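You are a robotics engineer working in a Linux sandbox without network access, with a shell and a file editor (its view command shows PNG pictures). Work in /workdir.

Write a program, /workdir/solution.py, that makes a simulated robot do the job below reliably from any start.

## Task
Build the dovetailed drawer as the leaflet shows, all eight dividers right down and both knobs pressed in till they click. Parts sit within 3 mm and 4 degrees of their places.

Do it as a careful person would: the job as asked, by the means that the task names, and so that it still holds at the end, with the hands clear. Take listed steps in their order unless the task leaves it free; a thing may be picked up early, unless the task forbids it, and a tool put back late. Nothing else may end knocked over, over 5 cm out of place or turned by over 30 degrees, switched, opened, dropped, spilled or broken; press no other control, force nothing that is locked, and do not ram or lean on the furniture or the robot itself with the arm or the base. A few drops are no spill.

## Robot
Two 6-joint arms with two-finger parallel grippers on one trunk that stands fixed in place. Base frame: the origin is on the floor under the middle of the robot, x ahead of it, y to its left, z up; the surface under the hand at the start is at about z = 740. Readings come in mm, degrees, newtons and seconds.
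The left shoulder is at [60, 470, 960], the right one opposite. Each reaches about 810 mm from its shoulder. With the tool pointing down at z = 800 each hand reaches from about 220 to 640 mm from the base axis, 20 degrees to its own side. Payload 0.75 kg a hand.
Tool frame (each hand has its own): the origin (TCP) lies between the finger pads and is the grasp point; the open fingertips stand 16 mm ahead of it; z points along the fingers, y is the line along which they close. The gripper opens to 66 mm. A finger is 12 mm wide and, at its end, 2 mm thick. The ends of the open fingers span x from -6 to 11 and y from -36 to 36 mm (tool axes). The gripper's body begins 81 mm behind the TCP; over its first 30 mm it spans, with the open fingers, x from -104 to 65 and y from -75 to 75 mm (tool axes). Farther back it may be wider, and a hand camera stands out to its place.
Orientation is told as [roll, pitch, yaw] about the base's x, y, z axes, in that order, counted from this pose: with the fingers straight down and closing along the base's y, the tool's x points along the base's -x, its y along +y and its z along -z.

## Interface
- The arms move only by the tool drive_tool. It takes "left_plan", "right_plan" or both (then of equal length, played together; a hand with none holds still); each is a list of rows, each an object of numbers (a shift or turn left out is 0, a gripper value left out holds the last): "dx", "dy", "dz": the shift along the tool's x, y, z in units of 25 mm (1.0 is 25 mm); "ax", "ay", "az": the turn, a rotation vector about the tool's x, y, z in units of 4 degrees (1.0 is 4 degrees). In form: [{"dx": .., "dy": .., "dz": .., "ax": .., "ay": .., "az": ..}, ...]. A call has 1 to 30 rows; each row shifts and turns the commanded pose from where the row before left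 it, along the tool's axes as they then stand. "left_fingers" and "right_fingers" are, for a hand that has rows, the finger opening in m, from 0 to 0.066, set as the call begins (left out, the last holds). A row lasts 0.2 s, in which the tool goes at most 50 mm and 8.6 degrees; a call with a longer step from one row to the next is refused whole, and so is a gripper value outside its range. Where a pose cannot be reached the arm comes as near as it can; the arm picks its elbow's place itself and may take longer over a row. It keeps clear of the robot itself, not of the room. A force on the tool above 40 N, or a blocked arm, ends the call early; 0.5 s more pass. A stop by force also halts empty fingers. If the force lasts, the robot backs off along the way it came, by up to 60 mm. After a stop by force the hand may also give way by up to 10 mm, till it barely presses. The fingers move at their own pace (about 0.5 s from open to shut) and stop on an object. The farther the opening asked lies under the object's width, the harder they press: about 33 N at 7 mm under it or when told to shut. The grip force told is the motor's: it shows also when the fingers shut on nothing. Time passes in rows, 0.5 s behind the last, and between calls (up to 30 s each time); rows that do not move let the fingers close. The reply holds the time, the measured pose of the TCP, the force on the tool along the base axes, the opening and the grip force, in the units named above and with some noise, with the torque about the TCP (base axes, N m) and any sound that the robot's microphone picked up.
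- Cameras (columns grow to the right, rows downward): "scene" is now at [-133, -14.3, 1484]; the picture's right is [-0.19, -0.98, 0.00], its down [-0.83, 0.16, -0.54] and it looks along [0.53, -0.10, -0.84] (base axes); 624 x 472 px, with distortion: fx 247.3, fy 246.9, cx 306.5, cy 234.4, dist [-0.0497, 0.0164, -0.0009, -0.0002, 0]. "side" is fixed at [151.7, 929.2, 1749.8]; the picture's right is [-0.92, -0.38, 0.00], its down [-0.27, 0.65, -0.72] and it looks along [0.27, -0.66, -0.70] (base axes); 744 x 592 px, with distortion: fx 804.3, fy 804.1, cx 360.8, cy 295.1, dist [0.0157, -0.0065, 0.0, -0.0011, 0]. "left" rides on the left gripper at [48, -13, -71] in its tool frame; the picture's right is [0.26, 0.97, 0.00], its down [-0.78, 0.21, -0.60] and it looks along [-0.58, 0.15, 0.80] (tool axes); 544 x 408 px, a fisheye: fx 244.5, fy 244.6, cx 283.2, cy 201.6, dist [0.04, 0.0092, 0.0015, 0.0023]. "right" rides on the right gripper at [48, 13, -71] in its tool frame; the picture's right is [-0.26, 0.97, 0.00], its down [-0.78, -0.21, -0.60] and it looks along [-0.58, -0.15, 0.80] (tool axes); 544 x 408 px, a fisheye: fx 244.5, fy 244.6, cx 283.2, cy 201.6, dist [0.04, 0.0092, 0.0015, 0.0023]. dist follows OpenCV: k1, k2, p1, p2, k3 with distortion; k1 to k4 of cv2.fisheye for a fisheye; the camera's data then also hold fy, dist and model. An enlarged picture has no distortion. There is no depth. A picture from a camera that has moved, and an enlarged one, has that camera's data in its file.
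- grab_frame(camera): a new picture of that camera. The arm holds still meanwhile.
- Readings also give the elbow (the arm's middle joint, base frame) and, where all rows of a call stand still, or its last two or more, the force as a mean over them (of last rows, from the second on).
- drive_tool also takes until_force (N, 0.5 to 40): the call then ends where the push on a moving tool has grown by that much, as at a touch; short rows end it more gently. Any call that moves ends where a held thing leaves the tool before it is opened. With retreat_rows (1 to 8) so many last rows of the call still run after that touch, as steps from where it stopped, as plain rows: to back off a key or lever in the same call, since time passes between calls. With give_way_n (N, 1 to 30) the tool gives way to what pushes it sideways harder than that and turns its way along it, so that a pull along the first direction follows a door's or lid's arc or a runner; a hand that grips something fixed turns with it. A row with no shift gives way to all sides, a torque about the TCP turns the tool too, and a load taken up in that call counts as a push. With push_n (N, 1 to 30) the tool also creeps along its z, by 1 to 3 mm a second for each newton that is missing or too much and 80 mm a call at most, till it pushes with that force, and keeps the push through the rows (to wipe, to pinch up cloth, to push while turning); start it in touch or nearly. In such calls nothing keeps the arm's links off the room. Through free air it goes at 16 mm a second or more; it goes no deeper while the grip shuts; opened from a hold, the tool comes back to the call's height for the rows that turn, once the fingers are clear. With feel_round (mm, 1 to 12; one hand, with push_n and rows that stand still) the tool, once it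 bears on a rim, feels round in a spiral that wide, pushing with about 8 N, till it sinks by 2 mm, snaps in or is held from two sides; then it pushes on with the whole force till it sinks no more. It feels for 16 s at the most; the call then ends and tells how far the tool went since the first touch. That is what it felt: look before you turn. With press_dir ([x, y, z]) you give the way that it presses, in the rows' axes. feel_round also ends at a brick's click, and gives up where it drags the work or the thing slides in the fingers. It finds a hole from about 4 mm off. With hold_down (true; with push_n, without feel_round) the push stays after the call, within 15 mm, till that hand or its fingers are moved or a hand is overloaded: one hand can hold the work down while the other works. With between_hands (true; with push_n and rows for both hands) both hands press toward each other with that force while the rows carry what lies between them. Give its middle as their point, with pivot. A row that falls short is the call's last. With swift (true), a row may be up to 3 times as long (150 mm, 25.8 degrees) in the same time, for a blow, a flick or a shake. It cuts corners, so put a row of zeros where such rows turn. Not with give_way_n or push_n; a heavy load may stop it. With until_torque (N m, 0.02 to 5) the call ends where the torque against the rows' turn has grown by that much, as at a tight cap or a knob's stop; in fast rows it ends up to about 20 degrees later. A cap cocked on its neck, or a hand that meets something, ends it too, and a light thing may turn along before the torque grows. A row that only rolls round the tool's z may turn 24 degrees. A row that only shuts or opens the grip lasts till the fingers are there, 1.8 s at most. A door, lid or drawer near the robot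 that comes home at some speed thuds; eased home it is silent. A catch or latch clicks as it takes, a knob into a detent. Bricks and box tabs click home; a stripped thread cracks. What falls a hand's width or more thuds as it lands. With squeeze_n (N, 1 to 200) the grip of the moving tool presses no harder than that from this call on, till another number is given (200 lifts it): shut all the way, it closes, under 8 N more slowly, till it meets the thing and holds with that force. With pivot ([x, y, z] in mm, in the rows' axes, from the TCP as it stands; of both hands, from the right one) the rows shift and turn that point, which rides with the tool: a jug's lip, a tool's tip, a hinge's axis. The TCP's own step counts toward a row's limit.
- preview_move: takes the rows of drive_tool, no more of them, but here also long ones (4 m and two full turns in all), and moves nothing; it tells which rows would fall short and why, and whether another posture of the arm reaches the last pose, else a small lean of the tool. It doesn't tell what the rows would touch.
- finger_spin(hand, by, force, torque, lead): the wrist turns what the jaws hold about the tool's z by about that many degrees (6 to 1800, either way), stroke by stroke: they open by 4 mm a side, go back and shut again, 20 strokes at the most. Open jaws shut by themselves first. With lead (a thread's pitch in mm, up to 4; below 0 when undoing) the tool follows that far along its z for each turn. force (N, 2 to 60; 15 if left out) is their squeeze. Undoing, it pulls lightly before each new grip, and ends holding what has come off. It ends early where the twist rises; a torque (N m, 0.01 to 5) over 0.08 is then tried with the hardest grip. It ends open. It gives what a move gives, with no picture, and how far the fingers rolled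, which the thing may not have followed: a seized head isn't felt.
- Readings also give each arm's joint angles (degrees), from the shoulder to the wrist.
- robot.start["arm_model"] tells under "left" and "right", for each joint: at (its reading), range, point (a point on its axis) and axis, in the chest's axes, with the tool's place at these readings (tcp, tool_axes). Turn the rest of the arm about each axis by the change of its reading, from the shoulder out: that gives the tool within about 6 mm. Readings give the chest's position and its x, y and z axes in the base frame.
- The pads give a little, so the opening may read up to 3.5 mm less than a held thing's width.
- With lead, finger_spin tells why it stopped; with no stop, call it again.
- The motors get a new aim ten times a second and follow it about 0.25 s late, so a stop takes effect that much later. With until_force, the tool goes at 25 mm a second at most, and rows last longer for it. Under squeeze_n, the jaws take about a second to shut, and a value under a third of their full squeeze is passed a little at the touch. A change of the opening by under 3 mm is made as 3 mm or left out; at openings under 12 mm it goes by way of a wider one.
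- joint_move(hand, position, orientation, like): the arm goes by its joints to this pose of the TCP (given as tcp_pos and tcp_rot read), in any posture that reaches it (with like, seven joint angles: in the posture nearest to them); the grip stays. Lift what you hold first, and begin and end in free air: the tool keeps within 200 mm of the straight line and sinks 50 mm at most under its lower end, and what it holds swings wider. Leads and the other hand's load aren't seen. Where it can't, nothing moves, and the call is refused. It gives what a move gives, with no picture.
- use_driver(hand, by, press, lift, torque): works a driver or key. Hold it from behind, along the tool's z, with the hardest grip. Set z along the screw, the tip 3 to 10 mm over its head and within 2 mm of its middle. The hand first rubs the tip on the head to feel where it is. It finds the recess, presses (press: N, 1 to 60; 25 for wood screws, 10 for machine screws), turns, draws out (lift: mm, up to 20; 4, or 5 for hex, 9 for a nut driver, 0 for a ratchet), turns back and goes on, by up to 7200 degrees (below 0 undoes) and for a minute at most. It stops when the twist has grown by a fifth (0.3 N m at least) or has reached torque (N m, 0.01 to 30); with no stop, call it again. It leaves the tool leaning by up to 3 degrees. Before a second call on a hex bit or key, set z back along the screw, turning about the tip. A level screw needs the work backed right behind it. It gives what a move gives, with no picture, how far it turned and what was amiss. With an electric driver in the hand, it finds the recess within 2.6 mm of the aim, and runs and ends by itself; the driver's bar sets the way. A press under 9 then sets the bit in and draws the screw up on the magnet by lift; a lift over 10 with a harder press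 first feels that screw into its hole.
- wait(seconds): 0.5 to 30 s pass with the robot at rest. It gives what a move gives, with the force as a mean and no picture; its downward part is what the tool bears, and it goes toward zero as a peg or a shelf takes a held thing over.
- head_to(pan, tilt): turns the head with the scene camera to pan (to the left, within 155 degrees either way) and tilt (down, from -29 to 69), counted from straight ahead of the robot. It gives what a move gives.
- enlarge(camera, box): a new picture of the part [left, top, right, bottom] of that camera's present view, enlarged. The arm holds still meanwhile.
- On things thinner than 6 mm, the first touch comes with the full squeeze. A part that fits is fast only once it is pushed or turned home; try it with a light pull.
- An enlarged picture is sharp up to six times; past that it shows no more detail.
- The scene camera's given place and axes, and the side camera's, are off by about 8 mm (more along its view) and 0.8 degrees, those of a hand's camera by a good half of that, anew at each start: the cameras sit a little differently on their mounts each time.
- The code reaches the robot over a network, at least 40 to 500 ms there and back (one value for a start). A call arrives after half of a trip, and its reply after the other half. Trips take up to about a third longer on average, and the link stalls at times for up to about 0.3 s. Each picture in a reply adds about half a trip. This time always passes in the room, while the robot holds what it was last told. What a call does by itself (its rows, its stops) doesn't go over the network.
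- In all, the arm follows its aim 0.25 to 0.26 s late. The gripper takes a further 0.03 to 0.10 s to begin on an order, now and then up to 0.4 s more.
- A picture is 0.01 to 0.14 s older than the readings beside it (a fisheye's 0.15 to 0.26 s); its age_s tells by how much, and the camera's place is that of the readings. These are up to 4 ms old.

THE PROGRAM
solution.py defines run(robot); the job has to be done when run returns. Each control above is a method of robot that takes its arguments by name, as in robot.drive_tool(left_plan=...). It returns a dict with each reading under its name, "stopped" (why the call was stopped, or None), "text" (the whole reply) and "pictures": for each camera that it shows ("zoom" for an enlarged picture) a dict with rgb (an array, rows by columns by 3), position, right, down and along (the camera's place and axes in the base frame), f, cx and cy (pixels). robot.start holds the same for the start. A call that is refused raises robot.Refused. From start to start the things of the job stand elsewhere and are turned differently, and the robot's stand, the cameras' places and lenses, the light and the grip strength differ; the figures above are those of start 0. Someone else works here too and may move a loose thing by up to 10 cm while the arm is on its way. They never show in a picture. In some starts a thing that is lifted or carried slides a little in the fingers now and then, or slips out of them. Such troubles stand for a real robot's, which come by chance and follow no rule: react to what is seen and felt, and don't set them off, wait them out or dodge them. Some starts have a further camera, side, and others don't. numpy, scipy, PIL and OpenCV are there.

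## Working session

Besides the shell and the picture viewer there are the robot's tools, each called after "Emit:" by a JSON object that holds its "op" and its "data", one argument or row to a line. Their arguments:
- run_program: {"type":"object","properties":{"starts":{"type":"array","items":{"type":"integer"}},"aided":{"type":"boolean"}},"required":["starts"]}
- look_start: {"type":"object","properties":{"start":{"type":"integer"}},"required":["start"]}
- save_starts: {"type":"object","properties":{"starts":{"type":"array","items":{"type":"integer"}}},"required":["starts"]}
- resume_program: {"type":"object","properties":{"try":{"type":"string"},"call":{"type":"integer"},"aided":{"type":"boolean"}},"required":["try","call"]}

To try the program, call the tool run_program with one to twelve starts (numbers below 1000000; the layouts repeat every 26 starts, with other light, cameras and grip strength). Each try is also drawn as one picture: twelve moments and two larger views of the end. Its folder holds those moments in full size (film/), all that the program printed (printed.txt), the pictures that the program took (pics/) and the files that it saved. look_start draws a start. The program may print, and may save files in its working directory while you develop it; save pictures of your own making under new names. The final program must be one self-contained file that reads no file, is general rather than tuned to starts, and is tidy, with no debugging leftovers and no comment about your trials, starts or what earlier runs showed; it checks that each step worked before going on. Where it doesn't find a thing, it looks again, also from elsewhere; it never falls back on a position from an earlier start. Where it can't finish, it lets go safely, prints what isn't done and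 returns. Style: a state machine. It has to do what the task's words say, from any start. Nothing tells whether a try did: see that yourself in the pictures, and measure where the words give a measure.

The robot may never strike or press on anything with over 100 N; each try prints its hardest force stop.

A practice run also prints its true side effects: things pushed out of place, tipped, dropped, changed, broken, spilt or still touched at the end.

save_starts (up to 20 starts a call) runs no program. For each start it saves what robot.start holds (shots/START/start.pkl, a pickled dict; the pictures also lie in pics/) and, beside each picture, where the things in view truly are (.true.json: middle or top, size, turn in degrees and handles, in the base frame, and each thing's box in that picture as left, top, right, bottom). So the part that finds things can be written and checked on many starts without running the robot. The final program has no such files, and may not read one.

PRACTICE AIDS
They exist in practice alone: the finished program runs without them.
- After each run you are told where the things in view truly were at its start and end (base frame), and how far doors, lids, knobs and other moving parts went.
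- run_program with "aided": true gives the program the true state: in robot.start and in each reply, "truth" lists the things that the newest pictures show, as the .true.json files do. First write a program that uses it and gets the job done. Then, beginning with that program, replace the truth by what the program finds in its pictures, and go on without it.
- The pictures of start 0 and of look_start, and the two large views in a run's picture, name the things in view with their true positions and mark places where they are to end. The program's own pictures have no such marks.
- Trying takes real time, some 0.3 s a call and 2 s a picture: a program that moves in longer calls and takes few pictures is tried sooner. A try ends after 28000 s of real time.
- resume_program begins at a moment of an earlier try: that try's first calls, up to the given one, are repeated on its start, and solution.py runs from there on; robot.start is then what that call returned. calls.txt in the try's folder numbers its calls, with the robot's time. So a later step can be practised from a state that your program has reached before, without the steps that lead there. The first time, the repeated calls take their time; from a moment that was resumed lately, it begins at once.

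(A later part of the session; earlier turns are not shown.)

```bash
cd /workdir/dev; cat a_head.py b_shapes.py c_vision.py
```

```text
"""Builds the dovetailed drawer of the leaflet with two arms.

Every part is a known solid. Its place is found by fitting the solid's edges to the pictures of the
head camera and the hand cameras; a held part is brought over its seat by looking at both together.
Lengths are in mm and angles in radians, unless a name says otherwise. Poses are 4 x 4 matrices.
"""
import cv2
import numpy as np
from scipy.spatial import ConvexHull
from scipy.spatial.transform import Rotation

DEG = np.pi / 180
EX, EY, EZ = np.eye(3)
TABLE = 740.0


# ---------------------------------------------------------------- poses

def turn(vector):
    """Rotation matrix of a rotation vector."""
    return cv2.Rodrigues(np.asarray(vector, float))[0]


def turn_of(matrix):
    """Rotation vector of a rotation matrix (or of a pose)."""
    return Rotation.from_matrix(matrix[:3, :3]).as_rotvec()


def pose(place=(0, 0, 0), axes=np.eye(3)):
    out = np.eye(4)
    out[:3, :3], out[:3, 3] = axes, place
    return out


def flat(x, y, z, yaw=0.0):
    return pose((x, y, z), turn(EZ * yaw))


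def about(point, vector):
    """The motion that turns by a rotation vector about a point."""
    axes = turn(vector)
    return pose(point - axes @ point, axes)


def inverse(T):
    return np.linalg.inv(T)


def carry(T, points):
    return np.asarray(points, float) @ T[:3, :3].T + T[:3, 3]


def yaw_of(T):
    return np.arctan2(T[1, 0], T[0, 0])


def wrap(angle, period=2 * np.pi):
    return (angle + period / 2) % period - period / 2


def unit(v):
    return v / (np.linalg.norm(v, axis=-1, keepdims=True) + 1e-12)


def between(A, B, share):
    """The pose that lies this share of the way from A to B."""
    return pose(A[:3, 3] + share * (B[:3, 3] - A[:3, 3]),
                turn(share * turn_of(B[:3, :3] @ A[:3, :3].T)) @ A[:3, :3])


def apart(A, B):
    """Distance and angle between two poses."""
    return np.linalg.norm(A[:3, 3] - B[:3, 3]), np.linalg.norm(turn_of(A[:3, :3] @ B[:3, :3].T))


def twist(A, B):
    """Shift and turn from one pose to another, in the base's axes."""
    return np.r_[B[:3, 3] - A[:3, 3], turn_of(B[:3, :3] @ A[:3, :3].T)]


# ---------------------------------------------------------------- solids

class Solid:
    """A union of convex pieces, with points spread along its outer edges."""

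    STEP = 1.5

    def __init__(self, pieces, rings=(), edges=True, top=None):
        self.corners = [np.array(p, float) for p in pieces]
        hulls = [ConvexHull(c) for c in self.corners]
        planes = [h.equations[np.unique(h.equations.round(4), axis=0, return_index=True)[1]] for h in hulls]
        self.planes = np.vstack(planes)
        self.first = np.cumsum([0] + [len(p) for p in planes[:-1]])
        cloud = np.vstack(self.corners)
        self.low, self.high = cloud.min(0), cloud.max(0)
        self.top = top or self.high[2]
        if edges:
            rows = [self.true_edges(np.concatenate([self.edge_points(h) for h in hulls]))]
            rows += [self.ring_points(*ring) for ring in rings]
            self.point, self.along, self.normal1, self.normal2, self.into1, self.into2 = \
                np.concatenate(rows).transpose(1, 0, 2)
            self.rank = (np.arange(len(self.point)) * 0.618034) % 1

    def edge_points(self, hull):
        rows = []
        for i, simplex in enumerate(hull.simplices):
            for k, j in enumerate(hull.neighbors[i]):
                n1, n2 = hull.equations[i, :3], hull.equations[j, :3]
                if j < i or n1 @ n2 > 0.9999:
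                    continue
                a, b = hull.points[np.delete(simplex, k)]
                count = max(1, round(np.linalg.norm(b - a) / self.STEP))
                into1, into2 = -unit(n2 - n1 * (n1 @ n2)), -unit(n1 - n2 * (n1 @ n2))
                rows += [(a + (b - a) * (s + 0.5) / count, unit(b - a), n1, n2, into1, into2) for s in range(count)]
        return np.array(rows)

    def true_edges(self, rows):
        """Drops the points where another piece covers an edge or carries one of its faces on."""
        point, _, n1, n2, into1, into2 = rows.transpose(1, 0, 2)
        probes = [point - 0.3 * into1 - 0.02 * n1, point - 0.3 * into2 - 0.02 * n2, point + 0.2 * unit(n1 + n2)]
        return rows[np.all([self.depth(p) > 0 for p in probes], axis=0)]

    @staticmethod
    def ring_points(centre, normal, radius):
        """The rim of a round hole in a face."""
        angle = np.arange(24)[:, None] * np.pi / 12
        out = np.cos(angle) * EZ + np.sin(angle) * np.cross(normal, EZ)
        face = np.tile(normal, (24, 1))
        return np.stack([centre + radius * out, np.cross(face, out), face, face, out, -out], axis=1)

    def depth(self, points):
        """About the distance of points from the solid; below 0 inside."""
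        height = points @ self.planes[:, :3].T + self.planes[:, 3]
        return np.maximum.reduceat(height, self.first, axis=1).min(1)

    def first_hit(self, eye, points, grow=0.0):
        """Where the rays from the eye through the points enter the solid (1 is at the point)."""
        out = np.full(len(points), np.inf)
        rays = points - eye
        with np.errstate(divide="ignore", invalid="ignore"):
            a, b = (self.low - grow - 0.1 - eye) / rays, (self.high + grow + 0.1 - eye) / rays
            near = np.maximum(np.minimum(a, b).max(1), 0) < np.maximum(a, b).min(1)
            if near.any():
                slope = rays[near] @ self.planes[:, :3].T + 1e-12
                cut = (grow - self.planes[:, 3] - self.planes[:, :3] @ eye) / slope
                enter = np.maximum.reduceat(np.where(slope < 0, cut, -np.inf), self.first, axis=1)
                leave = np.minimum.reduceat(np.where(slope > 0, cut, np.inf), self.first, axis=1)
                out[near] = np.where((enter < leave) & (enter > 0), enter, np.inf).min(1)
        return out


def box(xs, ys, zs):
    return [(x, y, z) for x in xs for y in ys for z in zs]


def spans(start, end, centres, width):
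    """What is left of start..end between cuts of this width."""
    marks = [start] + [c + s * width / 2 for c in centres for s in (-1, 1)] + [end]
    return list(zip(marks[::2], marks[1::2]))


def mirrored(pieces):
    return pieces + [[(-x, y, z) for x, y, z in piece] for piece in pieces]


# A board's frame lies in the middle of its underside, with x along it and y toward its grooves.
WALL, FLOOR, DIVIDER = 56.0, 11.0, 38.0
SIDE_AT, SHOULDER = 121.0, 75.0
LONG_AT, SHORT_AT = np.arange(-1, 2) * 39.0, np.arange(-2, 3) * 118 / 3
HOLE_AT, HOLE_HEIGHT, PEG = 59.0, 29.0, 11.0
SLOT_PITCH, SLOT_FLOOR = 35.0, 8.0
TIP = 16.0
THICKNESS = dict(side=12.0, back=16.0, face=18.0, long=6.0, short=6.0, knob=24.0)


def bottom_solid():
    across = (-SHOULDER, SHOULDER)
    tongues = box((-118.8, 118.8), across, (6, FLOOR)) + box((-120, 120), across, (7, FLOOR - 1))
    return Solid([box((-115, 115), across, (0, 6)), tongues])


def side_solid():
    def wall(start, end, ys, foot):
        return box((start, end), ys, (foot, WALL - 5)) + box(np.clip((start, end), -73.3, 73.3), ys, [WALL])

    pieces = [box((-SHOULDER, SHOULDER), (-6, 6), (0, 5.6)), wall(-SHOULDER, SHOULDER, (-6, 0.6), 0),
              wall(-SHOULDER, SHOULDER, (-6, 3), 11.4)]
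    pieces += [wall(start, end, (-6, 6), 11.4) for start, end in spans(-SHOULDER, SHOULDER, LONG_AT, 7)]
    tail = box([73.3], (-2.95, 2.95), (0, WALL - 5)) + box([84], (-5.6, 5.6), (0, WALL - 5))
    tail += box([73.3], (-1.75, 1.75), [WALL]) + box([82.4], (-3.95, 3.95), [WALL])
    return Solid(pieces + mirrored([tail]))


def board_solid(thickness, rings=()):
    """The back or the face."""
    t, z = thickness / 2, (0, WALL)
    floor = t - 9.4
    pieces = [box((-140, 140), (-t, floor), z), box((-100, 100), (-t, t - 3), z)]
    pieces += [box(x, (-t, t), z) for x in spans(-100, 100, SHORT_AT, 7)]
    cheeks = [box([SIDE_AT + s * 3.8], [t], z) + box([SIDE_AT + s * 6.2], [floor], z) + box([end], (floor, t), z)
              for s, end in ((-1, 100), (1, 140))]
    return Solid(pieces + mirrored(cheeks), rings)


def divider_solid(half, notches, notched_on_top):
    t, c = (-3, 3), 1.45
    pieces = [box((-half, half), t, (c, 18.5)) + box((c - half, half - c), t, [0])]
    pieces += [box((a, b), t, (18.5, DIVIDER - c)) + box((a + c, b - c), t, [DIVIDER])
               for a, b in spans(-half, half, notches, 6.9)]
    return Solid(pieces if notched_on_top else [[(x, y, DIVIDER - z) for x, y, z in p] for p in pieces])


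def slots(count):
    return (np.arange(count) - (count - 1) / 2) * SLOT_PITCH


def holder_solid(half, count):
    edge = slots(count)[-1] + 16
    ribs = [box((-half, half), y, (0, 18)) for y in spans(-edge, edge, slots(count), 7)]
    return Solid([box((-half, half), (-edge, edge), (0, SLOT_FLOOR))] + ribs)


def knob_solid():
    """Along x, the peg ahead; the origin is where the peg leaves the flange."""
    profile = [[(PEG, 3.4), (PEG - 1.6, 5), (0, 5)], [(0, 12), (-3, 12), (-7, 7)], [(-7, 7), (-11, 7)],
               [(-11, 7), (-16, 12), (-22, 12), (-26, 8)]]
    angles = np.arange(24) * np.pi / 12
    return Solid([[(x, r * np.cos(a), r * np.sin(a)) for x, r in part for a in angles] for part in profile])


def tray_solid():
    rails = [box((-24, 24), (y - 2, y + 2), (8, 13)) for y in (-43, -17, 17, 43)]
    return Solid([box((-28, 28), (-60, 60), (0, 8))] + rails, top=8)


def finger_corners(side):
    """In the tool's axes, with the pad at y = 0: the blade, and the knuckle behind it."""
    blade = box((-2.4, 7.5), (0, 1.7 * side), [TIP]) + box((-24.3, 19.6), (6 * side, 28.5 * side), [-45])
    return blade, box((-25, 28), (6 * side, 35 * side), (-81, -40))


def finger_solid(side):
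    """The blade alone, with the edges of its front part."""
    solid = Solid(finger_corners(side)[:1])
    solid.rank[solid.point[:, 2] < -35] = np.inf
    return solid


def shade(*pieces):
    """A solid that only hides things or stands in the way."""
    return Solid(pieces, edges=False)


BLADES = {side: finger_solid(side) for side in (-1, 1)}
FINGERS = {side: shade(*finger_corners(side)) for side in (-1, 1)}
PALM = shade(box((-35, 35), (-75, 75), (-111, -81)), box((-104, -35), (-30, 30), (-135, -81)),
             box((-40, 65), (-40, 40), (-215, -83)))
LINK = shade(box((-35, 35), (-40, 40), (-30, 330)))
DECK = shade(box((-300, 178), (-700, 700), (700, 832)))
SOLIDS = dict(
    bottom=bottom_solid(), side=side_solid(), back=board_solid(THICKNESS["back"]),
    face=board_solid(THICKNESS["face"], [(np.array([x, -9, HOLE_HEIGHT]), -EY, 5.0) for x in (-HOLE_AT, HOLE_AT)]),
    long=divider_solid(117.6, SHORT_AT, True), short=divider_solid(77.7, LONG_AT, False), knob=knob_solid(),
    long_holder=holder_solid(100, 3), short_holder=holder_solid(65, 5), tray=tray_solid())


class Body:
    """A solid at a place."""

    def __init__(self, kind, T, solid=None):
        self.kind, self.T, self.solid = kind, T, solid or SOLIDS[kind]

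    def corners(self, margin=0.0):
        return carry(self.T, box(*np.c_[self.solid.low - margin, self.solid.high + margin]))


# ---------------------------------------------------------------- pictures

class Frame:
    """A pose that a fit may move, such as a camera's; pictures taken from one place share it."""

    def __init__(self, T):
        self.T = T


def camera_pose(picture):
    axes = np.array([picture["right"], picture["down"], picture["along"]]).T
    return pose(picture["position"], Rotation.from_matrix(axes).as_matrix())


class View:
    """One picture with its lens. Screens are bodies that may hide things, but are not looked for."""

    def __init__(self, picture, camera, screens=()):
        self.camera, self.screens = camera, list(screens)
        self.rgb = cv2.GaussianBlur(picture["rgb"].astype(np.float32), (0, 0), 0.6)
        self.height, self.width = self.rgb.shape[:2]
        self.focal = np.array([picture["f"], picture.get("fy", picture["f"])])
        self.centre = np.array([picture["cx"], picture["cy"]]) + PIXEL_SHIFT
        self.model, self.dist = picture.get("model"), picture.get("dist")
        self.chamfer = None

    def pixels(self, points):
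        """Columns and rows of base-frame points; far outside the picture for what the lens can't see."""
        x, y, z = carry(inverse(self.camera.T), points).T
        k = self.dist
        if self.model == "fisheye":
            radius = np.hypot(x, y) + 1e-9
            angle = np.arctan2(radius, z)
            seen = angle < 66 * DEG
            scale = angle * np.polyval([k[3], k[2], k[1], k[0], 1], angle ** 2) / radius
            x, y = x * scale, y * scale
        else:
            seen = np.hypot(x, y) < 2.5 * z
            x, y = x / np.where(seen, z, 1e3), y / np.where(seen, z, 1e3)
            if self.model == "radial":
                r2 = x * x + y * y
                gain = np.polyval([k[4], k[1], k[0], 1], r2)
                x, y = (x * gain + 2 * k[2] * x * y + k[3] * (r2 + 2 * x * x),
                        y * gain + k[2] * (r2 + 2 * y * y) + 2 * k[3] * x * y)
        return np.where(seen[:, None], np.c_[x, y] * self.focal + self.centre, -1e4)

    def slopes(self, points):
        """How the pixels move with the points: n x 2 x 3."""
        here = self.pixels(points)
        return np.stack([self.pixels(points + 0.01 * e) - here for e in np.eye(3)], axis=2).clip(-1, 1) * 100

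    def inside(self, uv, margin=0):
        return ((uv >= margin) & (uv < np.array([self.width, self.height]) - 1 - margin)).all(-1)

    def colours(self, uv):
        """The picture at pixels given as rows x columns x 2."""
        uv = uv.astype(np.float32)
        return cv2.remap(self.rgb, uv[..., 0], uv[..., 1], cv2.INTER_LINEAR, borderMode=cv2.BORDER_REPLICATE)

    def edge_distances(self):
        """Pixels to the nearest edge, by its sort (outline, lit crease) and by the way that it faces."""
        if self.chamfer is None:
            smooth = cv2.GaussianBlur(self.rgb, (0, 0), 0.7)
            maps = []
            for feature, least in ((woodness(smooth), 0.03), (np.log(smooth.sum(2) + 60), 0.025)):
                gx, gy = (cv2.Sobel(feature, cv2.CV_32F, i, 1 - i) * 125 for i in (1, 0))
                found = cv2.Canny(gx.astype(np.int16), gy.astype(np.int16), least * 700, least * 1000, L2gradient=True) > 0
                facing = np.arctan2(-gy[found], -gx[found])
                for k in range(FACINGS):
                    blank = np.ones(found.shape, np.uint8)
                    blank[found] = np.abs(wrap(facing - k * 2 * np.pi / FACINGS)) > 22 * DEG
                    distance = cv2.distanceTransform(blank, cv2.DIST_L2, 3)
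                    distance[[0, -1]] = distance[:, [0, -1]] = 255
                    maps.append(np.minimum(distance, 255).astype(np.uint8))
            self.chamfer = np.array(maps)
        return self.chamfer

    def hits(self, bodies, points, grow=0.0):
        eye = self.camera.T[:3, 3]
        out = np.full(len(points), np.inf)
        for body in bodies:
            back = inverse(body.T)
            out = np.minimum(out, body.solid.first_hit(carry(back, eye), carry(back, points), grow))
        return out


PIXEL_SHIFT = -0.5
FACINGS = 16


def woodness(rgb):
    """Higher on every wood, pale or dark, than on the grey table and the robot."""
    rgb = rgb + 15
    return np.log(rgb[..., 0] / rgb[..., 2]) + 0.3 * np.log(rgb.sum(-1))


class Edges:
    """The points of a body's edges that a view should show, and the edges that it shows near them."""

    OUTLINE, LIT, OTHER = range(3)

    def __init__(self, view, body, others, spacing):
        self.view, self.body = view, body
        solid, axes, eye = body.solid, body.T[:3, :3], view.camera.T[:3, 3]
        sight = unit(carry(inverse(body.T), eye) - solid.point)
        facing1, facing2 = (sight * solid.normal1).sum(1), (sight * solid.normal2).sum(1)
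        bend = (solid.normal1 * solid.normal2).sum(1)
        outline = np.minimum(facing1, facing2) < 0
        crease = ((bend < 0.85) | (bend > 0.9999)) & (body.kind != "finger")
        keep = (np.maximum(facing1, facing2) > 0) & (outline | crease)
        points = carry(body.T, solid.point)
        uv = view.pixels(points)
        step = view.pixels(points + solid.along @ axes.T * 0.01) - uv
        length = np.linalg.norm(step, axis=1) * 100 * solid.STEP
        index = np.flatnonzero(keep & view.inside(uv, 4) & (solid.rank * spacing < length) & (length < 100))
        bodies = [body] + [b for b in others if b is not body]
        reach = np.linalg.norm(points[index] - eye, axis=1)
        index = index[(view.hits(bodies, points[index], -0.1) > 1 - 0.5 / reach)
                      & (view.hits(view.screens, points[index]) > 1)]

        # The normal points away from the face that is seen (of an outline) or lit (of a crease).
        up1, up2 = solid.normal1[index] @ axes[2], solid.normal2[index] @ axes[2]
        outline = outline[index]
        first = np.where(outline, facing1[index] > facing2[index], up1 >= up2)
        into = np.where(first[:, None], solid.into1[index], solid.into2[index]) @ axes.T
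        points, slopes = points[index], view.slopes(points[index])
        normal = unit(step[index][:, ::-1] * (1, -1))
        normal *= -np.sign(np.einsum("ni,nij,nj->n", normal, slopes, into) + 1e-9)[:, None]
        across = np.einsum("ni,nij->nj", normal, slopes)
        beyond = points + across * 3 / ((across ** 2).sum(1, keepdims=True) + 1e-9)
        clear = np.isinf(view.hits(bodies, beyond))
        lit = ~outline & ((np.abs(up1 - up2) > 0.5) | (bend[index] > 0.9999))
        self.sort = np.where(outline & clear, self.OUTLINE, np.where(lit, self.LIT, self.OTHER))
        self.local, self.normal, self.origin = solid.point[index], normal, uv[index]
        self.scale = np.linalg.norm(across, axis=1)

    def __len__(self):
        return len(self.local)

    def points(self):
        return carry(self.body.T, self.local)

    def search(self, radius):
        """Finds the four clearest edges across each point, within so many pixels."""
        steps = np.arange(-radius - 2, radius + 3)
        line = self.origin[:, None] + steps[:, None] * self.normal[:, None]
        tangent = self.normal[:, None, ::-1] * (1, -1)
        rgb = sum(self.view.colours(line + k * tangent) for k in (-1.5, 0, 1.5)) / 3
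        change = rgb[:, :-2] - rgb[:, 2:]
        size = np.linalg.norm(change, axis=2)
        level = np.linalg.norm(rgb[:, 1:-1], axis=2) + 60
        light = rgb.sum(2)
        wood = -light if self.body.kind == "finger" else woodness(rgb)
        agree = np.select([self.sort[:, None] == self.OUTLINE, self.sort[:, None] == self.LIT],
                          [wood[:, :-4] > wood[:, 4:], light[:, :-4] > light[:, 4:]], True)
        before, here, after = size[:, :-2], size[:, 1:-1], size[:, 2:]
        contrast = here / level[:, 1:-1]
        strength = contrast ** 2 / (contrast ** 2 + 0.08 ** 2) * np.where(agree, 1, 0.1)
        strength *= (here >= before) & (here > after) & self.view.inside(line[:, 2:-2], 1)
        offset = steps[2:-2] + 0.5 * (before - after) / (before - 2 * here + after - 1e-6)
        best = np.argsort(-strength, axis=1)[:, :4]
        self.strength = np.take_along_axis(strength, best, 1)
        self.offset = np.where(self.strength > 0, np.take_along_axis(offset, best, 1), 1e3)

    def misses(self):
        """Pixels from each point to each of the edges found across it."""
        return self.offset - ((self.view.pixels(self.points()) - self.origin) * self.normal).sum(1)[:, None]

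    def support(self, tolerance=1.0):
        """From 0 to 1 for each point: how well the picture bears it out."""
        width = np.maximum(tolerance, 0.25 * self.scale)[:, None]
        return (self.strength * np.exp(-0.5 * (self.misses() / width) ** 2)).max(1)


def leeway(shift=0.0, turn_deg=0.0):
    """Freedoms along and about three axes, each column as long as its likely size."""
    sizes = np.r_[np.ones(3) * shift, np.ones(3) * turn_deg * DEG]
    return np.diag(sizes)[:, sizes > 0]


class Fit:
    """Moves bodies and cameras, within given freedoms, till the bodies' edges lie on the pictures' edges."""

    def __init__(self, views, bodies, others=()):
        self.views, self.bodies = list(views), list(bodies)
        self.everything = self.bodies + [b for b in others if b not in self.bodies]
        self.groups, self.home, self.edges, self.frames = [], {}, [], []
        self.value, self.covariance = np.zeros(0), np.zeros((0, 0))

    def free(self, members, frame, freedoms):
        """Lets the members move together in the frame's axes; gives the place of the new unknowns."""
        columns = slice(len(self.value), len(self.value) + freedoms.shape[1])
        self.groups.append((list(members), frame.copy(), freedoms, columns))
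        self.value = np.r_[self.value, np.zeros(freedoms.shape[1])]
        for member in members:
            self.home.setdefault(member, member.T)
        return columns

    def slide(self, members, shift, yaw_deg):
        """Lets the members move together on the table."""
        frame = flat(*members[0].T[:3, 3], yaw_of(members[0].T))
        return self.free(members, frame, leeway(np.r_[np.ones(2) * shift, 0], np.array([0, 0, yaw_deg])))

    def apply(self, value):
        """Groups that were named first carry those named later."""
        self.value, self.frames = value, []
        moved = {member: np.eye(4) for member in self.home}
        for members, frame, freedoms, columns in self.groups:
            twist = freedoms @ value[columns]
            motion = frame @ pose(twist[:3], turn(twist[3:])) @ inverse(frame)
            self.frames.append(moved[members[0]] @ frame @ pose(twist[:3]))
            for member in members:
                moved[member] = moved[member] @ motion
        for member, motion in moved.items():
            member.T = motion @ self.home[member]

    def undo(self):
        self.apply(np.zeros(len(self.value)))

    def motion(self, points, body, camera=None):
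        """How points of the body move against the camera with each freedom: n x 3 x freedoms."""
        out = np.zeros((len(points), 3, len(self.value)))
        for (members, _, freedoms, columns), frame in zip(self.groups, self.frames):
            sign = (body in members) - (camera in members)
            if sign:
                shifts, spins = frame[:3, :3] @ freedoms[:3], frame[:3, :3] @ freedoms[3:]
                swing = np.cross(spins.T, (points - frame[:3, 3])[:, None]).transpose(0, 2, 1)
                out[:, :, columns] = sign * (shifts + swing)
        return out

    def gather(self, spacing):
        self.apply(self.value)
        found = [Edges(view, body, self.everything, spacing) for view in self.views for body in self.bodies]
        self.edges = [e for e in found if len(e)]
        return bool(self.edges)

    def pixel_motion(self, edges):
        points = edges.points()
        return edges.view.slopes(points) @ self.motion(points, edges.body, edges.view.camera)

    def seek(self, count=3000, tolerances=(10, 6, 4, 2.5), first=None):
        """A coarse search over the whole of the freedoms (or of the first ones), by a swarm of guesses."""
        if not self.gather(9):
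            return self
        tables, stiffness = [], 0
        stride = 1 + sum(len(e) for e in self.edges) // 700
        for edges in self.edges:
            use = np.flatnonzero(edges.sort != Edges.OTHER)[::stride]
            layer = np.round(np.arctan2(edges.normal[use, 1], edges.normal[use, 0]) / (2 * np.pi) * FACINGS)
            J = self.pixel_motion(edges)[use, :, :first].astype(np.float32)
            if edges.body.kind == "finger":
                layer = (layer + FACINGS / 2) % FACINGS + FACINGS
            else:
                layer = layer % FACINGS + FACINGS * edges.sort[use]
            tables.append((edges.view, layer.astype(int), edges.origin[use], J))
            across = np.einsum("ni,nij->nj", edges.normal[use], J)
            stiffness = stiffness + across.T @ across
        total = max(1, sum(len(table[1]) for table in tables))
        dice, start = np.random.default_rng(0), self.value[:first]
        swarm = dice.normal(size=(count, len(start))) * dice.uniform(0.3, 1.5, (count, 1))
        swarm[0] = start
        for tolerance in tolerances:
            score = -0.003 * (swarm ** 2).sum(1) * total
            step = (swarm - start).astype(np.float32).T
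            for view, layer, origin, J in tables:
                u = (origin[:, :1] + 0.5 + J[:, 0] @ step).clip(0, view.width - 1).astype(int)
                v = (origin[:, 1:] + 0.5 + J[:, 1] @ step).clip(0, view.height - 1).astype(int)
                worth = np.maximum(0, 1 - np.arange(256, dtype=np.float32) / tolerance)
                score += worth[view.edge_distances()[layer[:, None], v, u]].sum(0)
            best = swarm[np.argsort(-score)[:40]]
            spread = np.linalg.inv(2 * np.eye(len(start)) + stiffness / total / (0.4 * tolerance) ** 2)
            noise = dice.normal(size=(count // 3, len(start))) @ np.linalg.cholesky(spread).T
            swarm = np.vstack([best, best[np.arange(len(noise)) % len(best)] + noise * dice.uniform(0.2, 1, (len(noise), 1))])
        self.apply(np.r_[swarm[0], self.value[len(start):]])
        return self

    def refine(self, widths=(6, 3, 1.5, 0.8)):
        """Pulls each point to the edges near it, with a reach (in pixels) that narrows step by step."""
        self.covariance = np.eye(len(self.value))
        for stage, width in enumerate(widths):
            if stage in (0, len(widths) - 2):
                if not self.gather(5):
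                    return self
                for edges in self.edges:
                    edges.search(int(2.5 * width + 3))
            rows = [np.einsum("ni,nij->nj", e.normal, self.pixel_motion(e)) for e in self.edges]
            for _ in range(5):
                normal, pull = np.eye(len(self.value)), -self.value
                for edges, J in zip(self.edges, rows):
                    reach = np.maximum(width, 0.2 * edges.scale)
                    miss = edges.misses()
                    odds = edges.strength * np.exp(-0.5 * (miss / reach[:, None]) ** 2)
                    odds /= odds.sum(1, keepdims=True) + 0.15
                    trust = np.where(edges.sort == Edges.OTHER, 0.15, 0.3) / reach ** 2
                    normal += (J.T * (trust * odds.sum(1))) @ J
                    pull += J.T @ (trust * (odds * miss).sum(1))
                self.apply(self.value + np.linalg.solve(normal, pull))
            self.covariance = np.linalg.inv(normal)
        return self

    def support(self, body=None, view=None):
        """The share of the expected edge points that the pictures bear out, and their number."""
        parts = [e.support() for e in self.edges if body in (None, e.body) and view in (None, e.view)]
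        scores = np.concatenate(parts) if parts else np.zeros(0)
        return scores.sum() / max(len(scores), 1), len(scores)
```

```bash
cd /workdir/dev; cat d_arm.py e_find.py f_bench.py
```

```text
# ---------------------------------------------------------------- arms

DOWN = np.diag([-1.0, 1.0, -1.0])
REACH = 588.0
JOINT_LOW = np.array([-170, -85, 12, -165, 8, -171]) * DEG
JOINT_HIGH = np.array([170, 77, 160, 165, 122, 171]) * DEG


def tool_pose(reply, hand):
    axes = Rotation.from_euler("xyz", reply[hand + "_tcp_rot"], degrees=True).as_matrix()
    return pose(reply[hand + "_tcp_pos"], axes @ DOWN)


class Chain:
    """An arm's joints: waist, shoulder, elbow, forearm roll, wrist pitch and wrist roll, all 0 when upright."""

    AXES = (EZ, EY, EY, EZ, EY, EZ)

    def __init__(self, start, hand):
        model = start["arm_model"][hand]
        points = np.array(model["point"] + [model["tcp"]])[[1, 3, 5, 7]]
        self.shoulder = points[0] + start["chest position"]
        self.upper, self.fore, self.palm = np.linalg.norm(np.diff(points, axis=0), axis=1)

    def frames(self, q):
        """The frame of each link, and last that of the tool."""
        T, out = pose(self.shoulder), []
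        for axis, angle, length in zip(self.AXES, q, (0, self.upper, self.fore, 0, 0, self.palm)):
            T = T @ pose(axes=turn(axis * angle))
            out.append(T)
            T = T @ pose(EZ * length)
        return out + [T]

    def tool(self, q):
        return self.frames(q)[-1]

    def jacobian(self, q):
        """Shift and turn of the tool for each joint, in the base's axes."""
        *links, tool = self.frames(q)
        axes = np.array([T[:3, :3] @ axis for T, axis in zip(links, self.AXES)])
        return np.vstack([np.cross(axes, tool[:3, 3] - np.array(links)[:, :3, 3]).T, axes.T])

    def joints(self, T):
        x, y, z = T[:3, 3] - self.palm * T[:3, 2] - self.shoulder
        reach = np.linalg.norm((x, y, z))
        elbow = np.arccos(np.clip((reach ** 2 - self.upper ** 2 - self.fore ** 2) / (2 * self.upper * self.fore), -1, 1))
        shoulder = np.arctan2(np.hypot(x, y), z) - np.arctan2(self.fore * np.sin(elbow), self.upper + self.fore * np.cos(elbow))
        waist = np.arctan2(y, x)
        M = (turn(EZ * waist) @ turn(EY * (shoulder + elbow))).T @ T[:3, :3]
        return np.array([waist, shoulder, elbow, np.arctan2(M[1, 2], M[0, 2]), np.arccos(np.clip(M[2, 2], -1, 1)),
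                         np.arctan2(M[2, 1], -M[2, 0])])


class Trouble(Exception):
    """A step did not go as it should."""


class Calibration:
    """Where the tool truly is at given joint readings; a Kalman filter learns it from the hand camera."""

    # Shift and tilt of the arm's foot, joint offsets, sag of the links, shift and turn of the tool.
    SPREAD = np.r_[12, 12, 5, [0.5 * DEG] * 2, np.array([1, 0.6, 0.6, 1, 1, 2]) * DEG, [0.6 * DEG] * 4, [3] * 3, [2 * DEG] * 3]
    DRIFT = np.r_[[0.7] * 3, np.zeros(12), [0.3] * 3, [0.25 * DEG] * 3]

    def __init__(self, chain):
        self.chain, self.state, self.covariance = chain, np.zeros(len(self.SPREAD)), np.diag(self.SPREAD ** 2)
        self.last = None

    def tool(self, q, state=None):
        s = self.state if state is None else state
        upper, fore, hand = np.sin(np.cumsum(q[[1, 2, 4]]))
        sag = np.array([0, s[11] * upper + s[12] * fore, s[13] * fore, 0, s[14] * hand, 0])
        foot = pose(s[:3]) @ about(self.chain.shoulder, (s[3], s[4], 0))
        return foot @ self.chain.tool(q + s[5:11] + sag) @ pose(s[15:18], turn(s[18:21]))

    def joints(self, T):
        """The readings at which the tool is truly at this pose."""
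        q = self.chain.joints(T)
        for _ in range(4):
            q = self.chain.joints(T @ inverse(self.tool(q)) @ self.chain.tool(q))
        return q

    def doubt(self, q):
        """The freedoms of the tool's pose at these readings, about its place and in the base's axes."""
        if self.last is not None:
            way = np.linalg.norm((q - self.last) * (1, 1, 1, 0.5, 0.5, 0.3))
            self.covariance += np.diag(self.DRIFT ** 2) * min(1.0, 0.03 + way / (40 * DEG))
        self.last, here = q, self.tool(q)
        steps = np.diag(self.SPREAD) * 0.01
        slope = np.array([twist(here, self.tool(q, self.state + step)) / step.sum() for step in steps]).T
        freedoms = np.linalg.cholesky(slope @ self.covariance @ slope.T)
        self.gain = np.linalg.solve(freedoms, slope @ self.covariance).T
        self.freedoms = freedoms
        return freedoms

    def learn(self, T, covariance):
        """Takes in the pose that a fit has found within the freedoms last given."""
        for _ in range(3):
            self.state = self.state + self.gain @ np.linalg.solve(self.freedoms, twist(self.tool(self.last), T))
        self.covariance = self.covariance - self.gain @ (np.eye(6) - covariance) @ self.gain.T


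class Arm:
    """Moves a tool to true poses: the aims that it sends allow for the joints' sag and friction."""

    STILL = np.array([0.012, 0.06, 0.04, 0.03, 0.03, 0.02]) * DEG

    def __init__(self, rig, hand):
        self.rig, self.hand, self.side = rig, hand, 1 if hand == "left" else -1
        self.chain = Chain(rig.reply, hand)
        self.calibration = Calibration(self.chain)
        self.q = self.chain.joints(tool_pose(rig.reply, hand))
        self.aim = self.chain.tool(self.q)
        self.heading = np.ones(6)
        self.lag_found = {1: np.zeros(6), -1: np.zeros(6)}
        self.given_mount = inverse(self.aim) @ camera_pose(rig.reply["pictures"][hand])
        self.mount = self.find_mount(rig.reply["pictures"][hand])
        self.held, self.grip = None, np.eye(4)

    def find_mount(self, picture):
        """The camera's true pose on the tool, from the fingers in its picture."""
        camera = Frame(self.given_mount)
        fit = Fit([View(picture, camera)], self.fingers(np.eye(4), BLADES, "finger"))
        fit.free([camera], camera.T, leeway(4, 0.3))
        if fit.seek().refine((3, 2, 1, 0.8)).support()[0] < 0.6:
            fit.undo()
        return camera.T

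    @property
    def pose(self):
        return self.calibration.tool(self.q)

    @property
    def opening(self):
        return self.rig.reply[self.hand + "_width"]

    @property
    def force(self):
        reply = self.rig.reply
        return np.array(reply.get(self.hand + "_mean force", reply[self.hand + "_contact_force"]))

    def read(self, T):
        """Takes in a new reading of the tool's pose."""
        self.q = self.chain.joints(T)
        if self.held:
            self.held.T = self.pose @ self.grip

    def fingers(self, T, solids=FINGERS, kind="arm"):
        return [Body(kind, T @ pose(EY * side * self.opening / 2), solids[side]) for side in (-1, 1)]

    def bodies(self):
        links = self.chain.frames(self.q)
        return self.fingers(self.pose) + [Body("arm", self.pose, PALM)] + [Body("arm", links[k], LINK) for k in (1, 2)]

    def lag(self, q, heading):
        """How far each joint stands beyond its aim when it has come in this direction."""
        upper, fore = np.sin(np.cumsum(q[1:3]))
        load = 0.55 * upper + 0.45 * fore
        sag = np.array([0, 1.65 * load, 0.3, 0, 0, 0])
        friction = np.array([0.13, 0.25 + 0.95 * load, 0.48, 0.2, 0.3, 0.22])
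        found = np.where(heading > 0, self.lag_found[1], self.lag_found[-1])
        return (sag - heading * friction) * DEG + found

    def send(self, aims, opening=None, **options):
        """Plays commanded poses; a stop lifts the hand clear and is a trouble."""
        rows = []
        for aim in aims:
            start, (distance, angle) = self.aim, apart(self.aim, aim)
            count = int(max(distance / 48, angle / (8.3 * DEG))) + 1
            for k in range(1, count + 1):
                step = inverse(self.aim) @ between(start, aim, k / count)
                rows.append(dict(zip(("dx", "dy", "dz", "ax", "ay", "az"),
                                     np.r_[step[:3, 3] / 25, turn_of(step) / (4 * DEG)].tolist())))
                self.aim = between(start, aim, k / count)
        if opening is not None:
            options[self.hand + "_fingers"] = float(np.clip(opening, 0, 66)) / 1000
        for k in range(0, len(rows), 30):
            stopped = self.rig.call("drive_tool", **{self.hand + "_plan": rows[k:k + 30]}, **options)["stopped"]
            if stopped:
                self.aim = self.chain.tool(self.q - self.lag(self.q, np.zeros(6)))
                return stopped
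        return None

    def follow(self, path, rest=1, opening=None, free=True):
        """Goes through these joint readings, one a row. In free air it learns how far the joints lag."""
        aims, reached = [], self.q.copy()
        lag = self.q - self.chain.joints(self.aim)
        moved = np.zeros(6, bool)
        for q in path:
            moves = np.abs(q - reached) > self.STILL
            self.heading = np.where(moves, np.sign(q - reached), self.heading)
            reached, moved = np.where(moves, q, reached), moved | moves
            aims.append(self.chain.tool(reached - np.where(moved, self.lag(q, self.heading), lag)))
        stopped = self.send(aims + aims[-1:] * rest, opening)
        if stopped:
            raise Trouble(f"the {self.hand} arm was stopped: {stopped}")
        if free and rest:
            miss = np.clip(self.q - reached, -0.8 * DEG, 0.8 * DEG) * moved
            for heading, found in self.lag_found.items():
                found += 0.5 * miss * (self.heading == heading)
                np.clip(found, -1.2 * DEG, 1.2 * DEG, out=found)

    def straight(self, start, goal, step):
        """The joint readings along a straight line between true poses, so many mm apart."""
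        distance, angle = apart(start, goal)
        count = int(max(distance, angle * 250) / step) + 1
        return [self.calibration.joints(between(start, goal, k / count)) for k in range(1, count + 1)]

    def line(self, goal, step=20.0, **options):
        self.follow(self.straight(self.pose, goal, step), **options)

    def settle(self, goal, tolerance=0.5, tries=4):
        """Goes to a pose nearby, and corrects till the fingers' surroundings are within the tolerance."""
        for _ in range(tries):
            if self.miss(goal) < tolerance:
                break
            self.line(goal, 10.0)

    def miss(self, goal):
        return self.miss_between(self.pose, goal)

    @staticmethod
    def miss_between(A, B):
        return np.linalg.norm(twist(A, B) * (1, 1, 0.5, 50, 50, 100))

    def travel(self, goal, height, opening=None):
        """Rises to a height, goes across on the near side of the table, and comes down at the goal."""
        start = self.pose
        up, over = (pose(np.r_[T[:2, 3], max(T[2, 3], height)], T[:3, :3]) for T in (start, goal))
        marks = [up[:3, 3], over[:3, 3]]
        if np.linalg.norm(marks[0] - marks[1]) > 150:
            marks[1:1] = [np.r_[min(mark[0], 470), mark[1:]] for mark in marks]
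        way = np.cumsum([0] + [np.linalg.norm(b - a) + 1e-6 for a, b in zip(marks, marks[1:])])
        swing = np.linspace(*(self.calibration.joints(T) for T in (up, over)), 9)
        yaws = np.unwrap([np.arctan2(*self.calibration.tool(q)[1::-1, 1]) for q in swing])
        yaw = yaws[-1] - yaws[0]
        count = int(max(way[-1] / 28, abs(yaw) / (5 * DEG), np.ptp(swing, axis=0).max() / (6 * DEG))) + 4
        path = self.straight(start, up, 20.0)
        for share in (1 - np.cos(np.linspace(0, np.pi, count)[1:])) / 2:
            axes = turn(EZ * yaw * share) @ between(up, pose(axes=turn(-EZ * yaw)) @ over, share)[:3, :3]
            place = np.array([np.interp(share * way[-1], way, axis) for axis in np.transpose(marks)])
            wrist = place - axes[:, 2] * self.chain.palm - self.chain.shoulder
            place[:2] -= unit(wrist[:2]) * max(0, np.linalg.norm(wrist) - REACH - 8)
            path.append(np.clip(self.calibration.joints(pose(place, axes)), JOINT_LOW, JOINT_HIGH))
        self.follow(path + self.straight(over, goal, 20.0), opening=opening)

    def rise(self, height, step=20.0, **options):
        self.line(pose(EZ * height) @ self.pose, step, **options)

    def strain(self, T):
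        """0 for a pose that is reached with ease."""
        q = self.calibration.joints(T)
        wrist = np.linalg.norm(self.chain.frames(q)[4][:3, 3] - self.chain.shoulder)
        beyond = np.maximum(JOINT_LOW + 12 * DEG - q, q - JOINT_HIGH + 12 * DEG).clip(0)[[0, 1, 3, 4, 5]]
        return (((beyond / (3 * DEG)) ** 2).sum() + (max(0, wrist - REACH + 45) / 30) ** 2 + (max(0, wrist - REACH) / 2) ** 2
                + self.miss_between(self.calibration.tool(q), T))

    def jump(self, goal):
        """Goes by the robot's own joint move, after which the commanded pose is known exactly."""
        q = self.calibration.joints(goal)
        aim = self.chain.tool(q - self.lag(q, np.sign(q - self.q)))
        angles = Rotation.from_matrix(aim[:3, :3] @ DOWN).as_euler("xyz", degrees=True)
        self.rig.call("joint_move", hand=self.hand, position=aim[:3, 3].tolist(), orientation=angles.tolist())
        self.aim = aim

    def set_fingers(self, opening, rows=4):
        self.send([self.aim] * rows, opening)


class Rig:
    """The robot with its newest readings."""

    def __init__(self, robot):
        self.robot, self.reply = robot, robot.start
        self.left, self.right = self.arms = Arm(self, "left"), Arm(self, "right")

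    def call(self, control, **arguments):
        self.reply = getattr(self.robot, control)(**arguments)
        for arm in self.arms:
            arm.read(tool_pose(self.reply, arm.hand))
        return self.reply

    def picture(self, camera, box=None):
        if box is None:
            return self.robot.grab_frame(camera=camera)["pictures"][camera]
        return self.robot.enlarge(camera=camera, box=[int(v) for v in box])["pictures"]["zoom"]


# ---------------------------------------------------------------- searching the table

class TopView:
    """Pictures laid flat on planes over the table, in which the outlines of upright boxes are searched."""

    CELL, WAYS, RIM = 2.0, 24, 75

    def __init__(self, views, low, high, table_rim=None):
        self.views, self.low = views, np.array(low, float)
        self.size = np.ceil((np.array(high) - low) / self.CELL).astype(int)
        cells = np.mgrid[-self.RIM:self.size[0] + self.RIM, -self.RIM:self.size[1] + self.RIM]
        self.grid, self.planes = cells.transpose(1, 2, 0) * self.CELL + low, {}
        angles = np.arange(self.WAYS) * 2 * np.pi / self.WAYS
        self.normals = np.c_[np.cos(angles), np.sin(angles)].astype(np.float32)
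        self.turned_away = np.moveaxis((self.grid - views[0].camera.T[:2, 3]) @ self.normals.T > 0, 2, 0)
        self.table_rim = self.grey_patch() if table_rim is None else table_rim
        self.on_table = self.filled([self.table_rim], self.low, self.size)

    def flatten(self, z):
        """The colours on a plane, how wooden they are, and where the pictures show them."""
        shape = self.grid.shape[:2]
        points = np.c_[self.grid.reshape(-1, 2), np.full(shape[0] * shape[1], z)]
        rgb, margin = np.zeros(shape + (3,), np.float32), np.zeros(shape)
        for view in self.views:
            uv = view.pixels(points).reshape(*shape, 2)
            room = np.minimum(uv, np.array([view.width, view.height]) - uv).min(2)
            rgb[room > margin] = view.colours(uv)[room > margin]
            margin = np.maximum(margin, room)
        warmth = cv2.blur(np.log((rgb[..., 0] + 15) / (rgb[..., 2] + 15)), (3, 3))
        table = np.percentile(warmth[margin > 0], 25) if margin.any() else 0
        return rgb, np.clip((warmth - np.float32(table) - 0.05) / 0.15, 0, 1), margin > 4

    def grey_patch(self):
        """The rim of the largest grey patch."""
        _, wood, seen = self.flatten(TABLE)
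        inner = np.s_[self.RIM:-self.RIM, self.RIM:-self.RIM]
        grey = cv2.erode(((wood < 0.5) & seen)[inner].astype(np.uint8), np.ones((7, 7)))
        _, labels, stats, _ = cv2.connectedComponentsWithStats(grey)
        if len(stats) < 2:
            raise Trouble("the table is not to be seen")
        points = self.grid[inner][labels == 1 + np.argmax(stats[1:, cv2.CC_STAT_AREA])]
        return points[ConvexHull(points).vertices]

    @classmethod
    def filled(cls, polygons, low, size):
        """A map of cells that is 1 inside these convex polygons."""
        out = np.zeros(size, np.uint8)
        for corners in polygons:
            cells = np.round((corners[:, :2] - low) / cls.CELL).astype(np.int32)
            cv2.fillConvexPoly(out, cv2.convexHull(cells[:, ::-1].copy()), 1)
        return out

    def plane(self, z):
        """How clearly wood ends at each cell, for each way that its edge may face."""
        if z not in self.planes:
            rgb, wood, seen = self.flatten(z)
            light = np.log(rgb.sum(2) + 60)
            out = np.zeros(self.turned_away.shape, np.float32)
            for weight, feature, size in ((170, woodness(rgb), 0.1), (85, light, 0.06)):
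                slope = np.stack([cv2.Sobel(feature, cv2.CV_32F, i, 1 - i) / -4 for i in (0, 1)], axis=2)
                strength = (slope ** 2).sum(2)
                along = np.moveaxis(unit(slope) @ self.normals.T, 2, 0)
                share = along * along if feature is light else np.maximum(along, 0) ** 2
                out += weight * strength / (strength + size ** 2) * (share * share) ** 2
            self.planes[z] = (out * cv2.dilate(wood, np.ones((15, 15))) * seen).astype(np.uint8)
        return self.planes[z]

    def search(self, members, count):
        """The likeliest poses of the first member; they may be half a turn off."""
        samples, layers = [], {}
        for body in members:
            if body.kind == "knob":
                continue
            (length, width), T = body.solid.high[:2], inverse(members[0].T) @ body.T
            foot, top = round(body.T[2, 3]), round(body.T[2, 3] + body.solid.top)
            if (foot, top) not in layers:
                layers[foot, top] = np.where(self.turned_away, self.plane(top), self.plane(foot))
            for k in range(4):
                out, along = (length, width) if k % 2 == 0 else (width, length)
                side = T @ flat(0, 0, 0, k * np.pi / 2)
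                for s in np.linspace(-0.9, 0.9, int((8 + along / 8) / len(members) ** 0.6)):
                    samples.append((layers[foot, top], carry(side, (out, s * along, 0)), yaw_of(side)))
        maps, points, ways = zip(*samples)
        best, best_yaw = np.zeros(self.size, np.uint16), np.zeros(self.size)
        for yaw in np.arange(0, np.pi, 1.2 * self.CELL / np.abs(points).max()):
            cells = np.round(carry(flat(0, 0, 0, yaw), points)[:, :2] / self.CELL).astype(int) + self.RIM
            facings = np.round((np.array(ways) + yaw) / (2 * np.pi) * self.WAYS).astype(int) % self.WAYS
            score = np.zeros(self.size, np.uint16)
            for layer, (i, j), facing in zip(maps, cells, facings):
                score += layer[facing, i:i + self.size[0], j:j + self.size[1]]
            best_yaw[score > best] = yaw
            best = np.maximum(best, score)
        best *= self.on_table
        peaks = np.argwhere((best == cv2.dilate(best, np.ones((11, 11)))) & (best > 0))
        peaks = peaks[np.argsort(-best[tuple(peaks.T)].astype(int))[:count]]
        return [flat(*(self.low + peak * self.CELL), members[0].T[2, 3], best_yaw[tuple(peak)]) for peak in peaks]


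def put(members, T):
    """Moves bodies together, the first one to this pose."""
    motion = T @ inverse(members[0].T)
    for body in members:
        body.T = motion @ body.T


def overlap(body, others):
    """Whether the body reaches into any of the others."""
    low, high = body.solid.low + 3, body.solid.high - 3
    points = carry(body.T, np.stack(np.meshgrid(*np.linspace(low, high, 9).T), -1).reshape(-1, 3))
    return any(other.solid.depth(carry(inverse(other.T), points)).min() < 0 for other in others)


def fit_either_way(views, members, others):
    """Fits the members as they stand and turned end for end, and leaves them the better way; gives the support."""
    start, results = members[0].T, []
    for flip in (0, np.pi):
        put(members, start @ flat(0, 0, 0, flip))
        fit = Fit(views, members, others)
        fit.slide(members, (12, 4), 2)
        support, points = fit.seek(1200, (5, 3, 2)).refine((2, 1.5, 1)).support()
        results.append(((support - 0.45) * points, support * points / (points + 30), members[0].T))
    _, support, best = max(results, key=lambda result: result[0])
    put(members, best)
    return support


def find(top, members, others, count=6):
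    """Puts the members where the pictures bear them out best, clear of the others; gives the support."""
    results = [(0.0, members[0].T)]
    for guess in top.search(members, 60):
        put(members, guess)
        if len(results) <= count and not overlap(members[0], others):
            support = fit_either_way(top.views, members, others)
            results.append((0.0 if overlap(members[0], others) else support, members[0].T))
    support, best = max(results, key=lambda result: result[0])
    put(members, best)
    return support


# ---------------------------------------------------------------- what stands on the table

SLIP = leeway(np.array([1.5, 0.4, 1.5]), np.array([0.8, 1.2, 0.4]))


def stand(kind, place=(0, 0, 0)):
    return Body(kind, flat(*(EZ * TABLE + place)))


def brightness(views, body):
    """Of the top of a board."""
    points = carry(body.T, [(x, 0, WALL) for x in range(-90, 91, 10)])
    seen = [view.colours(view.pixels(points)[None])[0][view.inside(view.pixels(points))] for view in views]
    return np.median(np.vstack(seen).sum(1))


class Bench:
    """Keeps track of all parts by looking."""

    def __init__(self, rig):
        self.rig = rig
        self.bottom, self.back, self.face = stand("bottom"), stand("back"), stand("face")
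        self.sides = [stand("side"), stand("side")]
        self.longs = [stand("long", (0, y, SLOT_FLOOR)) for y in slots(3)]
        self.shorts = [stand("short", (0, y, SLOT_FLOOR)) for y in slots(5)]
        self.knobs = [stand("knob", (7.8, y, 20)) for y in (-30, 30)]
        # Things that stand on the table by themselves, each followed by what it carries.
        self.groups = [[stand("short_holder")] + self.shorts, [stand("long_holder")] + self.longs, [self.bottom],
                       [self.back], [self.face], self.sides[:1], self.sides[1:], [stand("tray")] + self.knobs]
        self.bodies = [body for group in self.groups for body in group]
        self.camera = self.whole = self.table_rim = None
        self.drawer, self.built = Frame(np.eye(4)), []

    def group_of(self, body):
        return next(group for group in self.groups if body in group)

    def aim_head(self):
        self.rig.call("head_to", pan=0, tilt=52)
        picture = self.rig.picture("scene")
        self.camera = Frame(camera_pose(picture))
        self.whole = View(picture, self.camera)

    def zoom(self, points):
        """An enlarged view from the head that takes in these points."""
        uv, size = self.whole.pixels(np.array(points, float)), np.array([self.whole.width, self.whole.height])
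        half = size / 2 * np.clip((np.ptp(uv, axis=0) / size).max(), 1 / 6, 1)
        middle = np.clip((uv.min(0) + uv.max(0)) / 2, half, size - half)
        picture = self.rig.picture("scene", np.r_[middle - half, middle + half].round())
        return View(picture, self.camera, [Body("deck", np.eye(4), DECK)] + self.rig.left.bodies() + self.rig.right.bodies())

    def zoom_on(self, bodies, margin=12):
        return self.zoom(np.vstack([body.corners(margin) for body in bodies]))

    def hand_view(self, arm):
        picture = self.rig.picture(arm.hand)
        arm.read(camera_pose(picture) @ inverse(arm.given_mount))
        return View(picture, Frame(arm.pose @ arm.mount), arm.fingers(arm.pose))

    def survey(self):
        """Finds everything, and with it the true height and tilt of the head's camera."""
        views = [self.zoom(box((225, 900), ys, (TABLE, TABLE + WALL))) for ys in ((190, 660), (-235, 235), (-660, -190))]
        top, found = TopView(views, (230, -660), (840, 660)), []
        self.table_rim = top.table_rim
        for group in self.groups:
            if find(top, group, found) < 0.3:
                raise Trouble(f"no {group[0].kind} is to be seen")
            found += group
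        if brightness(views, self.back) < brightness(views, self.face):
            self.back.T, self.face.T = self.face.T, self.back.T
        fit = Fit(views, self.bodies)
        fit.free([self.camera], self.camera.T, leeway(8, 0.8))
        for group in self.groups:
            fit.slide(group, 30, 4)
        fit.refine((3, 2, 1, 0.8))
        for board in [self.back, self.face] + self.sides:
            fit_either_way(views, [board], self.bodies)
        return fit

    def locate(self, group, reach):
        """Searches for a thing round its last place, with the head's camera."""
        centre, size = group[0].T[:2, 3], reach + np.linalg.norm(group[0].solid.high[:2])
        view = self.zoom(box(*np.c_[centre - size, centre + size], (TABLE, TABLE + WALL)))
        top = TopView([view], centre - reach, centre + reach, self.table_rim)
        return find(top, group, [body for body in self.bodies if body not in group], 3)

    def look(self, arm, focus=(), doubts=None):
        """Looks with the hand, and with the head at the focus; fits the hand, its load and the things near it.

        Doubts give wider freedoms to some bodies, in their own axes."""
        views, doubts = [self.hand_view(arm)], doubts or {}
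        if focus:
            views.append(self.zoom_on(focus))
        tool, load = arm.pose, [arm.held] if arm.held else []
        near = [b for b in self.bodies if np.linalg.norm(b.T[:3, 3] - tool[:3, 3]) < 330 or b in focus]
        fit = Fit(views, near, self.bodies)
        hand = fit.free([views[0].camera] + views[0].screens + load, pose(tool[:3, 3]), arm.calibration.doubt(arm.q))
        if self.built:
            fit.slide([self.drawer] + self.built, 2.5, 0.8)
        for group in self.groups:
            if group[0] in near:
                fit.slide(group, 1.5, 0.5)
        for body in load:
            fit.free(load, tool @ pose(EZ * (TIP - 4)), doubts.get(body, SLIP))
        for body, freedoms in doubts.items():
            if body not in load:
                fit.free([body], body.T @ pose((body.solid.low + body.solid.high) / 2), freedoms)
        coarse = len(fit.value)
        for body in self.built:
            if body not in doubts:
                fit.slide([body], 0.6, 0.2)
        fit.seek(first=coarse).refine()
        if fit.support(view=views[0])[0] < 0.35:
            fit.undo()
            raise Trouble(f"the {arm.hand} camera does not show what it should")
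        arm.calibration.learn(views[0].camera.T @ inverse(arm.mount), fit.covariance[hand, hand])
        if arm.held:
            arm.grip = inverse(arm.pose) @ arm.held.T
        return fit

    def take_out(self, part):
        """The part no longer stands where it stood."""
        self.groups = [rest for rest in ([b for b in group if b is not part] for group in self.groups) if rest]
```

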